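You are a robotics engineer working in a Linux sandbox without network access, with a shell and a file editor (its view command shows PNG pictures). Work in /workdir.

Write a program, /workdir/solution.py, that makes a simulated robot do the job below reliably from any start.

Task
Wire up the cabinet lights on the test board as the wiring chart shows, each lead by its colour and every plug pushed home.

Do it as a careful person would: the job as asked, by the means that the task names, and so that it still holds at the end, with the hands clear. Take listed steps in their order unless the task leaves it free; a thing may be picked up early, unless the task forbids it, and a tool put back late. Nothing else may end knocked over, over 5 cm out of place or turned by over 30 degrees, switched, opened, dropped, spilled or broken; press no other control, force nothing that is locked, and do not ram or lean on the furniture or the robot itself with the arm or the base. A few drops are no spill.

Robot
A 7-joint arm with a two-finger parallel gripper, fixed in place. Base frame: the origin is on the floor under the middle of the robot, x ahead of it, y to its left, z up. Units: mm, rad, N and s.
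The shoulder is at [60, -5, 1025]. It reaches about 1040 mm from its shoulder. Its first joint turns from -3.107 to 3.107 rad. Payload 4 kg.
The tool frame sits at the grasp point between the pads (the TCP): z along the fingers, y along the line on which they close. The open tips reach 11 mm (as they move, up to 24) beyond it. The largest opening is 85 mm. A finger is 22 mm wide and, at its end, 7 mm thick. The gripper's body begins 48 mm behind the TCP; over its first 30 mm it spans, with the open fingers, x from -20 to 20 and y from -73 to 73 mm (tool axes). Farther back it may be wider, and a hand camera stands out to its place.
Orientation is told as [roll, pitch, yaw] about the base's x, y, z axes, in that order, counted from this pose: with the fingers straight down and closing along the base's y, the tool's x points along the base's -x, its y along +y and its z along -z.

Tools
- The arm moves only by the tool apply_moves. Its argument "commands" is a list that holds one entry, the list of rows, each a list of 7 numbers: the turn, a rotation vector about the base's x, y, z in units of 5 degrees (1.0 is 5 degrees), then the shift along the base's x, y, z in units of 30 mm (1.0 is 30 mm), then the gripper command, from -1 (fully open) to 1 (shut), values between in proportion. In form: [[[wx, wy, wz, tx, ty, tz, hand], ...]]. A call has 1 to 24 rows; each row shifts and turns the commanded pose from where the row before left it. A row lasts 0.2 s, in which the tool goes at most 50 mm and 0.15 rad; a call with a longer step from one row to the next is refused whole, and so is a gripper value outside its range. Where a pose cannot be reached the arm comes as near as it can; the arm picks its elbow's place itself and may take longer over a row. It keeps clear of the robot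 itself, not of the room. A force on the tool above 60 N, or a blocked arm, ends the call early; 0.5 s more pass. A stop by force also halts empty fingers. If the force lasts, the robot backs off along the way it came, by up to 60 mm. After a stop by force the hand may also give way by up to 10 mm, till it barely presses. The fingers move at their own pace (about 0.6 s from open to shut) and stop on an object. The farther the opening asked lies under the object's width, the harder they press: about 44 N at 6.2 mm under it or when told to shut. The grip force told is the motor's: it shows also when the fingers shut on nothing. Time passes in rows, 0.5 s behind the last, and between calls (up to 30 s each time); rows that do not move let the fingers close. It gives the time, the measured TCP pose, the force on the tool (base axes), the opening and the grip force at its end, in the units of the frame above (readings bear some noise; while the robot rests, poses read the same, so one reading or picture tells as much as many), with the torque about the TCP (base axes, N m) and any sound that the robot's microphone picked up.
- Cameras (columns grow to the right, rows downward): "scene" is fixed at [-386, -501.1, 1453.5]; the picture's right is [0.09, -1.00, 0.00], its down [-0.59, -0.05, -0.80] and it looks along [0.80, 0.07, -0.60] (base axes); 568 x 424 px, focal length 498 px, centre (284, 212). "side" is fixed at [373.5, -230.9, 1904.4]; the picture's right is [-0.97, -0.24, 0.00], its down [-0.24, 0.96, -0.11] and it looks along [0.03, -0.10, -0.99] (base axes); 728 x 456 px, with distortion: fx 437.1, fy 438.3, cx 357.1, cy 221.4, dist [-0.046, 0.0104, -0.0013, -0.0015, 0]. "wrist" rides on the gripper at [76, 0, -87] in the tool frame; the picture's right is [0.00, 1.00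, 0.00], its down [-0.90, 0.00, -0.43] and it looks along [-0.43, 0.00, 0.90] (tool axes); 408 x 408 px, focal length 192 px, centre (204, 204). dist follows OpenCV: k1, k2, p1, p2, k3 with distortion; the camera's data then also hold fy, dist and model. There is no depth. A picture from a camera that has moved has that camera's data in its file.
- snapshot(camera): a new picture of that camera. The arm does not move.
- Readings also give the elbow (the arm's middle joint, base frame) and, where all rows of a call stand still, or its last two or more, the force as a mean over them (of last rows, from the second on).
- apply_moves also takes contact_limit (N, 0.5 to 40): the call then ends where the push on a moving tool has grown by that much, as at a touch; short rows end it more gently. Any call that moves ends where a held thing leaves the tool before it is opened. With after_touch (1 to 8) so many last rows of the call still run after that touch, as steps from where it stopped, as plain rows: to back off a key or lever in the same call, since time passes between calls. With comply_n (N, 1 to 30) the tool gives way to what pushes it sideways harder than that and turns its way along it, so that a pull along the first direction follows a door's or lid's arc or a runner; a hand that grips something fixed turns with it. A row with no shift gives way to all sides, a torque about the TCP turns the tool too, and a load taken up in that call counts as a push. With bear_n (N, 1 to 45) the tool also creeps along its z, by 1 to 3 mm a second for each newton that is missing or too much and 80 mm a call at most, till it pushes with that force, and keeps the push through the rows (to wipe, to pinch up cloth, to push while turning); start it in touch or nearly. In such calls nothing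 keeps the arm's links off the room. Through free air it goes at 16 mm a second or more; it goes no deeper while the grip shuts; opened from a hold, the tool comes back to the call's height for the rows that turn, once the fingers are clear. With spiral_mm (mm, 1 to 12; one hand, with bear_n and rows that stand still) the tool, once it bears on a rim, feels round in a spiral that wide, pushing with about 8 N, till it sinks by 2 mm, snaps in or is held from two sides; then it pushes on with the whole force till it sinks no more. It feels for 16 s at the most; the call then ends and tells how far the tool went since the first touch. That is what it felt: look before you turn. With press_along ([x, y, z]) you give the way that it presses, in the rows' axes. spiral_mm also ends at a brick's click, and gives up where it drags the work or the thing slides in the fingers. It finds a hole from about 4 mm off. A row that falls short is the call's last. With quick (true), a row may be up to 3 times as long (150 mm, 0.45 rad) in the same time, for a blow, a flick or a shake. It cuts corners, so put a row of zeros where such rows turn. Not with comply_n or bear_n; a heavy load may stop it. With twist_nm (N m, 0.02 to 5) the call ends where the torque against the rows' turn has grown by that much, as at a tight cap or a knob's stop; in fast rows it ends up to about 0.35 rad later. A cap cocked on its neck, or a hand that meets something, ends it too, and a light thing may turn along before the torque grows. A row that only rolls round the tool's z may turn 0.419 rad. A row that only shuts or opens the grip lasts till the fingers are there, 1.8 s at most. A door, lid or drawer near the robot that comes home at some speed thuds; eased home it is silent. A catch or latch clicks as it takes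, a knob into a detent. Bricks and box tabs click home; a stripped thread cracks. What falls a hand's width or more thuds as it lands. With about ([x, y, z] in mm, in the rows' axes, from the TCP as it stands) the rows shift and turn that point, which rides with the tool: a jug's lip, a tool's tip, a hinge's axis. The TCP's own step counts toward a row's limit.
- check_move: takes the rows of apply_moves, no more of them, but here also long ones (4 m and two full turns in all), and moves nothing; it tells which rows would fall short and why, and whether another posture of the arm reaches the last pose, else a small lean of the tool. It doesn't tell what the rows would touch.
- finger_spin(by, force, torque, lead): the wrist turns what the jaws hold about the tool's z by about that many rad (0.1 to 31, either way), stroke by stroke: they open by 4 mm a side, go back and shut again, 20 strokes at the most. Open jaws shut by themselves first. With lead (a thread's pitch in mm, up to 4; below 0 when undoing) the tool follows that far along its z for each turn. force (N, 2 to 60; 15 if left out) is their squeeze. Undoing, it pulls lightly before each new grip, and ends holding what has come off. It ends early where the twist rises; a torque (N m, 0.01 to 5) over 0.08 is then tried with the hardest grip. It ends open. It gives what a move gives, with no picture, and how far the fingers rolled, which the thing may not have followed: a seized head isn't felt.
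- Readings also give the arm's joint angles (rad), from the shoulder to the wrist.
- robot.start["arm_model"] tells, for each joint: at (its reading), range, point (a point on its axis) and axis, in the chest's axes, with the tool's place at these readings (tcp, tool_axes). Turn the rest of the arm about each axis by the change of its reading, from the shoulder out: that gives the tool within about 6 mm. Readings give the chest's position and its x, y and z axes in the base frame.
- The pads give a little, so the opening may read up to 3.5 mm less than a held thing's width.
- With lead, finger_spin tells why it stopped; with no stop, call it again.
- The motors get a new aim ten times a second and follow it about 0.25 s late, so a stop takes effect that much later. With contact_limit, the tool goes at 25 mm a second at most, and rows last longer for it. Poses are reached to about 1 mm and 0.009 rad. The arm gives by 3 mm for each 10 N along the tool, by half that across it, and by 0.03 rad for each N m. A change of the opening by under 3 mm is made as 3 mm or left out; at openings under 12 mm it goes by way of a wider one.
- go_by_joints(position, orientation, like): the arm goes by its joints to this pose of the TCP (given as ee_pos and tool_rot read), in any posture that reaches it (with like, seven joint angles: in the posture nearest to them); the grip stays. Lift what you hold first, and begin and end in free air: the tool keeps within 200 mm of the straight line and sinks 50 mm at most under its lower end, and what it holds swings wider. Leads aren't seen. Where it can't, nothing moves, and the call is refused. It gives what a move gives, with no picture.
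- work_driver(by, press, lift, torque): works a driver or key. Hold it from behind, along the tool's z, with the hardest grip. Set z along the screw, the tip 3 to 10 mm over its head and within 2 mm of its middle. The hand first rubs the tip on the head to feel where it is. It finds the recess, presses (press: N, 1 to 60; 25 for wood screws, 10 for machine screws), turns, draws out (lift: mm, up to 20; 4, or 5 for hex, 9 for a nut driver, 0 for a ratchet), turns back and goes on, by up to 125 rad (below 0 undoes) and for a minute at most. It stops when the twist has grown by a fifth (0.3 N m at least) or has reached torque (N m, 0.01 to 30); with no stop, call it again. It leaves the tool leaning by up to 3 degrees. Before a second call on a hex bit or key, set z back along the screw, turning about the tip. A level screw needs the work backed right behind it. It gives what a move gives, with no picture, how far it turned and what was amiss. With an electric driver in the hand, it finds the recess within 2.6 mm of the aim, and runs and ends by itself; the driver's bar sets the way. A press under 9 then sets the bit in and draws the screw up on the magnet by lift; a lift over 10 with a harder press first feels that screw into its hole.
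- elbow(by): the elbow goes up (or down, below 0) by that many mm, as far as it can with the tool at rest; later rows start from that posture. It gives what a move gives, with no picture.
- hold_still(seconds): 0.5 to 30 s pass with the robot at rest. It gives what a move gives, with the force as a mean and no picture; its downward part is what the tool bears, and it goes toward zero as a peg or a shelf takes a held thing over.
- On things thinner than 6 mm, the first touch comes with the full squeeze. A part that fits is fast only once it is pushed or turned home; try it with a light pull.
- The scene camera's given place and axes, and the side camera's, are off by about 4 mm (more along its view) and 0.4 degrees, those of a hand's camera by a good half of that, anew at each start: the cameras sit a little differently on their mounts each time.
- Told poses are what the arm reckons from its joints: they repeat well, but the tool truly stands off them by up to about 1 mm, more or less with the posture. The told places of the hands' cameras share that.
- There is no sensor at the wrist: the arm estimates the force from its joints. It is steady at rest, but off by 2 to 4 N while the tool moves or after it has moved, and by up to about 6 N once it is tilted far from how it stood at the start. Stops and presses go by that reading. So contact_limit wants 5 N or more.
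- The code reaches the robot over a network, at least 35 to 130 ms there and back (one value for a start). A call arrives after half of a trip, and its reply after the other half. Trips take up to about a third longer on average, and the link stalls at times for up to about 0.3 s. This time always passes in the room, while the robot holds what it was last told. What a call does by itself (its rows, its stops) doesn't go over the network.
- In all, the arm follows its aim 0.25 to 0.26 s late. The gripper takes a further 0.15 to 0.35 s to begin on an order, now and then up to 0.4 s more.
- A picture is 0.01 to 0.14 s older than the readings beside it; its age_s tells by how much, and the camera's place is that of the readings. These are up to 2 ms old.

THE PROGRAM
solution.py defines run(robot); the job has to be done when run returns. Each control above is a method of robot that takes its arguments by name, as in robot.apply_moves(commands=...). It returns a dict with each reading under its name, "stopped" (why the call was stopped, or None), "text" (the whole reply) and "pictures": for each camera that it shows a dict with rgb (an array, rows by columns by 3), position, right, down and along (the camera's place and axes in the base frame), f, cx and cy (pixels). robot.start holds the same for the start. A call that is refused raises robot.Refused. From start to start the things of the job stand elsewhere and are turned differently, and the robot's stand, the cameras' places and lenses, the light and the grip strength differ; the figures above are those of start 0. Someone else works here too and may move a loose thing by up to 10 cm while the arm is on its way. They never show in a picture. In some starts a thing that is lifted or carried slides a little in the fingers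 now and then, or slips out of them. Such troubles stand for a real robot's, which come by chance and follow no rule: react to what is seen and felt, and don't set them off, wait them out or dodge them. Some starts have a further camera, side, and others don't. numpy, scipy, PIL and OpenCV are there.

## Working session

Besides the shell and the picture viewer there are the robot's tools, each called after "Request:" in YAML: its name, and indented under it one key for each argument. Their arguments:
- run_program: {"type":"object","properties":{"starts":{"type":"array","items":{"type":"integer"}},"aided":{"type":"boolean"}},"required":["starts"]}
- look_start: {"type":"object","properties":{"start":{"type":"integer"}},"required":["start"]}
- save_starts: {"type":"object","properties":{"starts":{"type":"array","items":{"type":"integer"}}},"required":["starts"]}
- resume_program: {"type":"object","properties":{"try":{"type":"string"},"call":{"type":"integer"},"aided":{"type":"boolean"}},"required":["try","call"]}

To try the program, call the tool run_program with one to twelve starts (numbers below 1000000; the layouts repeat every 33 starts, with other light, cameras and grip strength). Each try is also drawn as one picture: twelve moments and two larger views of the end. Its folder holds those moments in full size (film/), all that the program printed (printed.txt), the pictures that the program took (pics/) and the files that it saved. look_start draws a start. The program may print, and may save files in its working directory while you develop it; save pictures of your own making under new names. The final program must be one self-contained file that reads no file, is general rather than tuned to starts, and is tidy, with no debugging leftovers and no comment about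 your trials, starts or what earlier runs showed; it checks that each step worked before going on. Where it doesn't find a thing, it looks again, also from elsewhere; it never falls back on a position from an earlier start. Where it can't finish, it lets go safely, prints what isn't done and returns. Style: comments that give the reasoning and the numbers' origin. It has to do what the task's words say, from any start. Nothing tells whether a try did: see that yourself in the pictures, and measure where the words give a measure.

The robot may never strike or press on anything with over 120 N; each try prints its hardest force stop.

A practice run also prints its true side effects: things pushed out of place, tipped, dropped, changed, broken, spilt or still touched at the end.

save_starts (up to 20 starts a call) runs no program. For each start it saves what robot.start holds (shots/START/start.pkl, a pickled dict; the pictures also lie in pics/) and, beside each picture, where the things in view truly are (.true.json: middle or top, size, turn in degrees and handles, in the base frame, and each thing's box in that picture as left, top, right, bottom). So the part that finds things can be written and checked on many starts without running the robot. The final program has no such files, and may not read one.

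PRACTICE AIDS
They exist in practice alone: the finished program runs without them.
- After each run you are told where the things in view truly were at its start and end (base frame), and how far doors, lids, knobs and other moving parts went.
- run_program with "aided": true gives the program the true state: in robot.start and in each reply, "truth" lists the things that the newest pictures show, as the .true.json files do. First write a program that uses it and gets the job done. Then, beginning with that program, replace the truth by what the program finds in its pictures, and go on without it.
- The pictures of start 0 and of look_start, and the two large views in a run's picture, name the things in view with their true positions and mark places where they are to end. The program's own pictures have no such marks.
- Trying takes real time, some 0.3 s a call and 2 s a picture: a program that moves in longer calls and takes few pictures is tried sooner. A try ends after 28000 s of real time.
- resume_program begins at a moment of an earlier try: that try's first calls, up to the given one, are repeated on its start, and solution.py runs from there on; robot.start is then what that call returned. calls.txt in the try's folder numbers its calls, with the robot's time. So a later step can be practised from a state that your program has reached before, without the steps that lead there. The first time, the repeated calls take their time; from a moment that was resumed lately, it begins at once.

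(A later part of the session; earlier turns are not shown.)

View /workdir/runs/034_start729087/film.png

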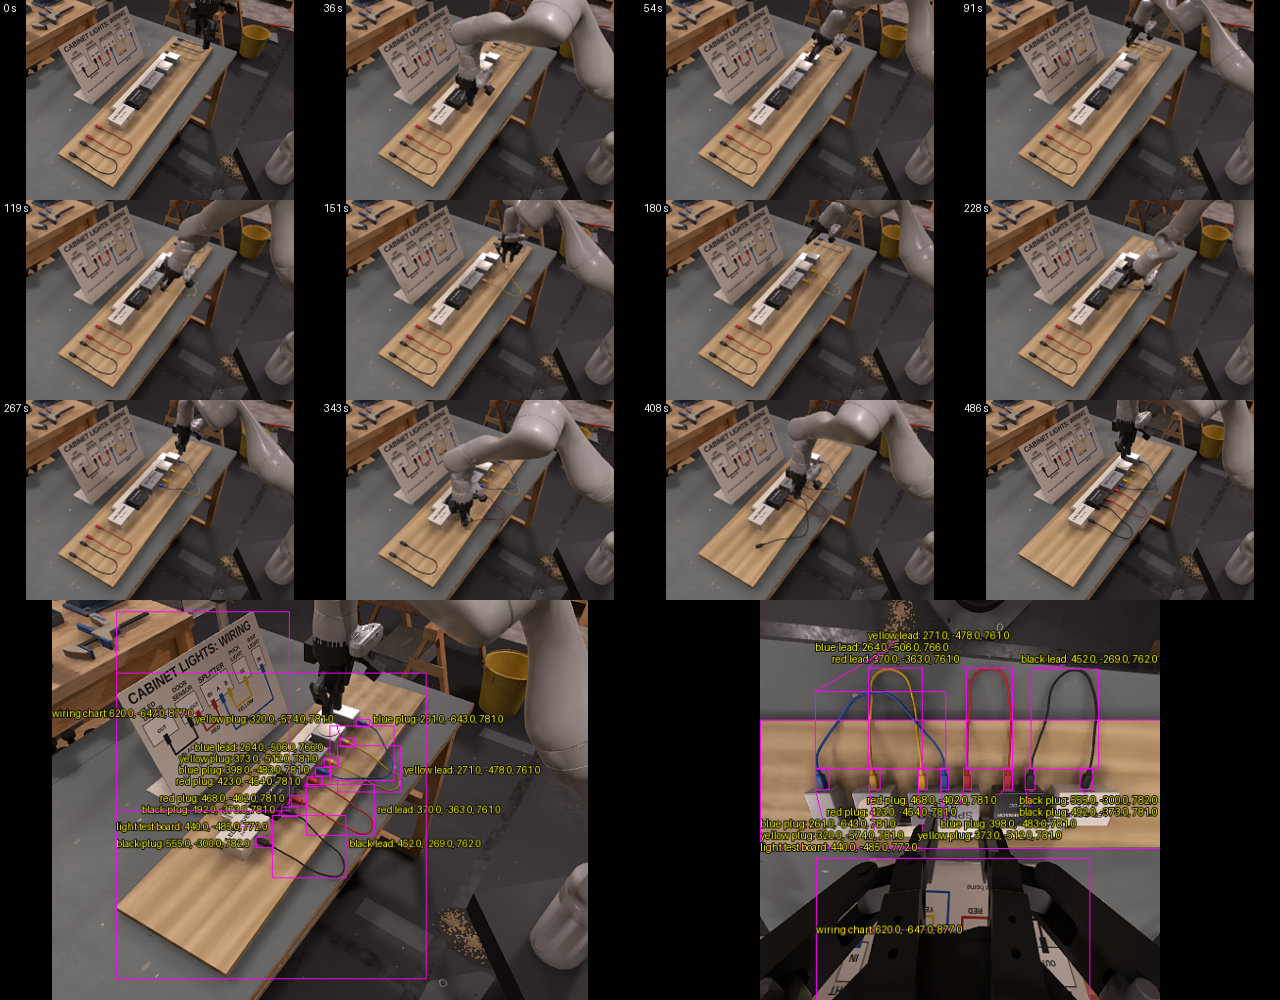

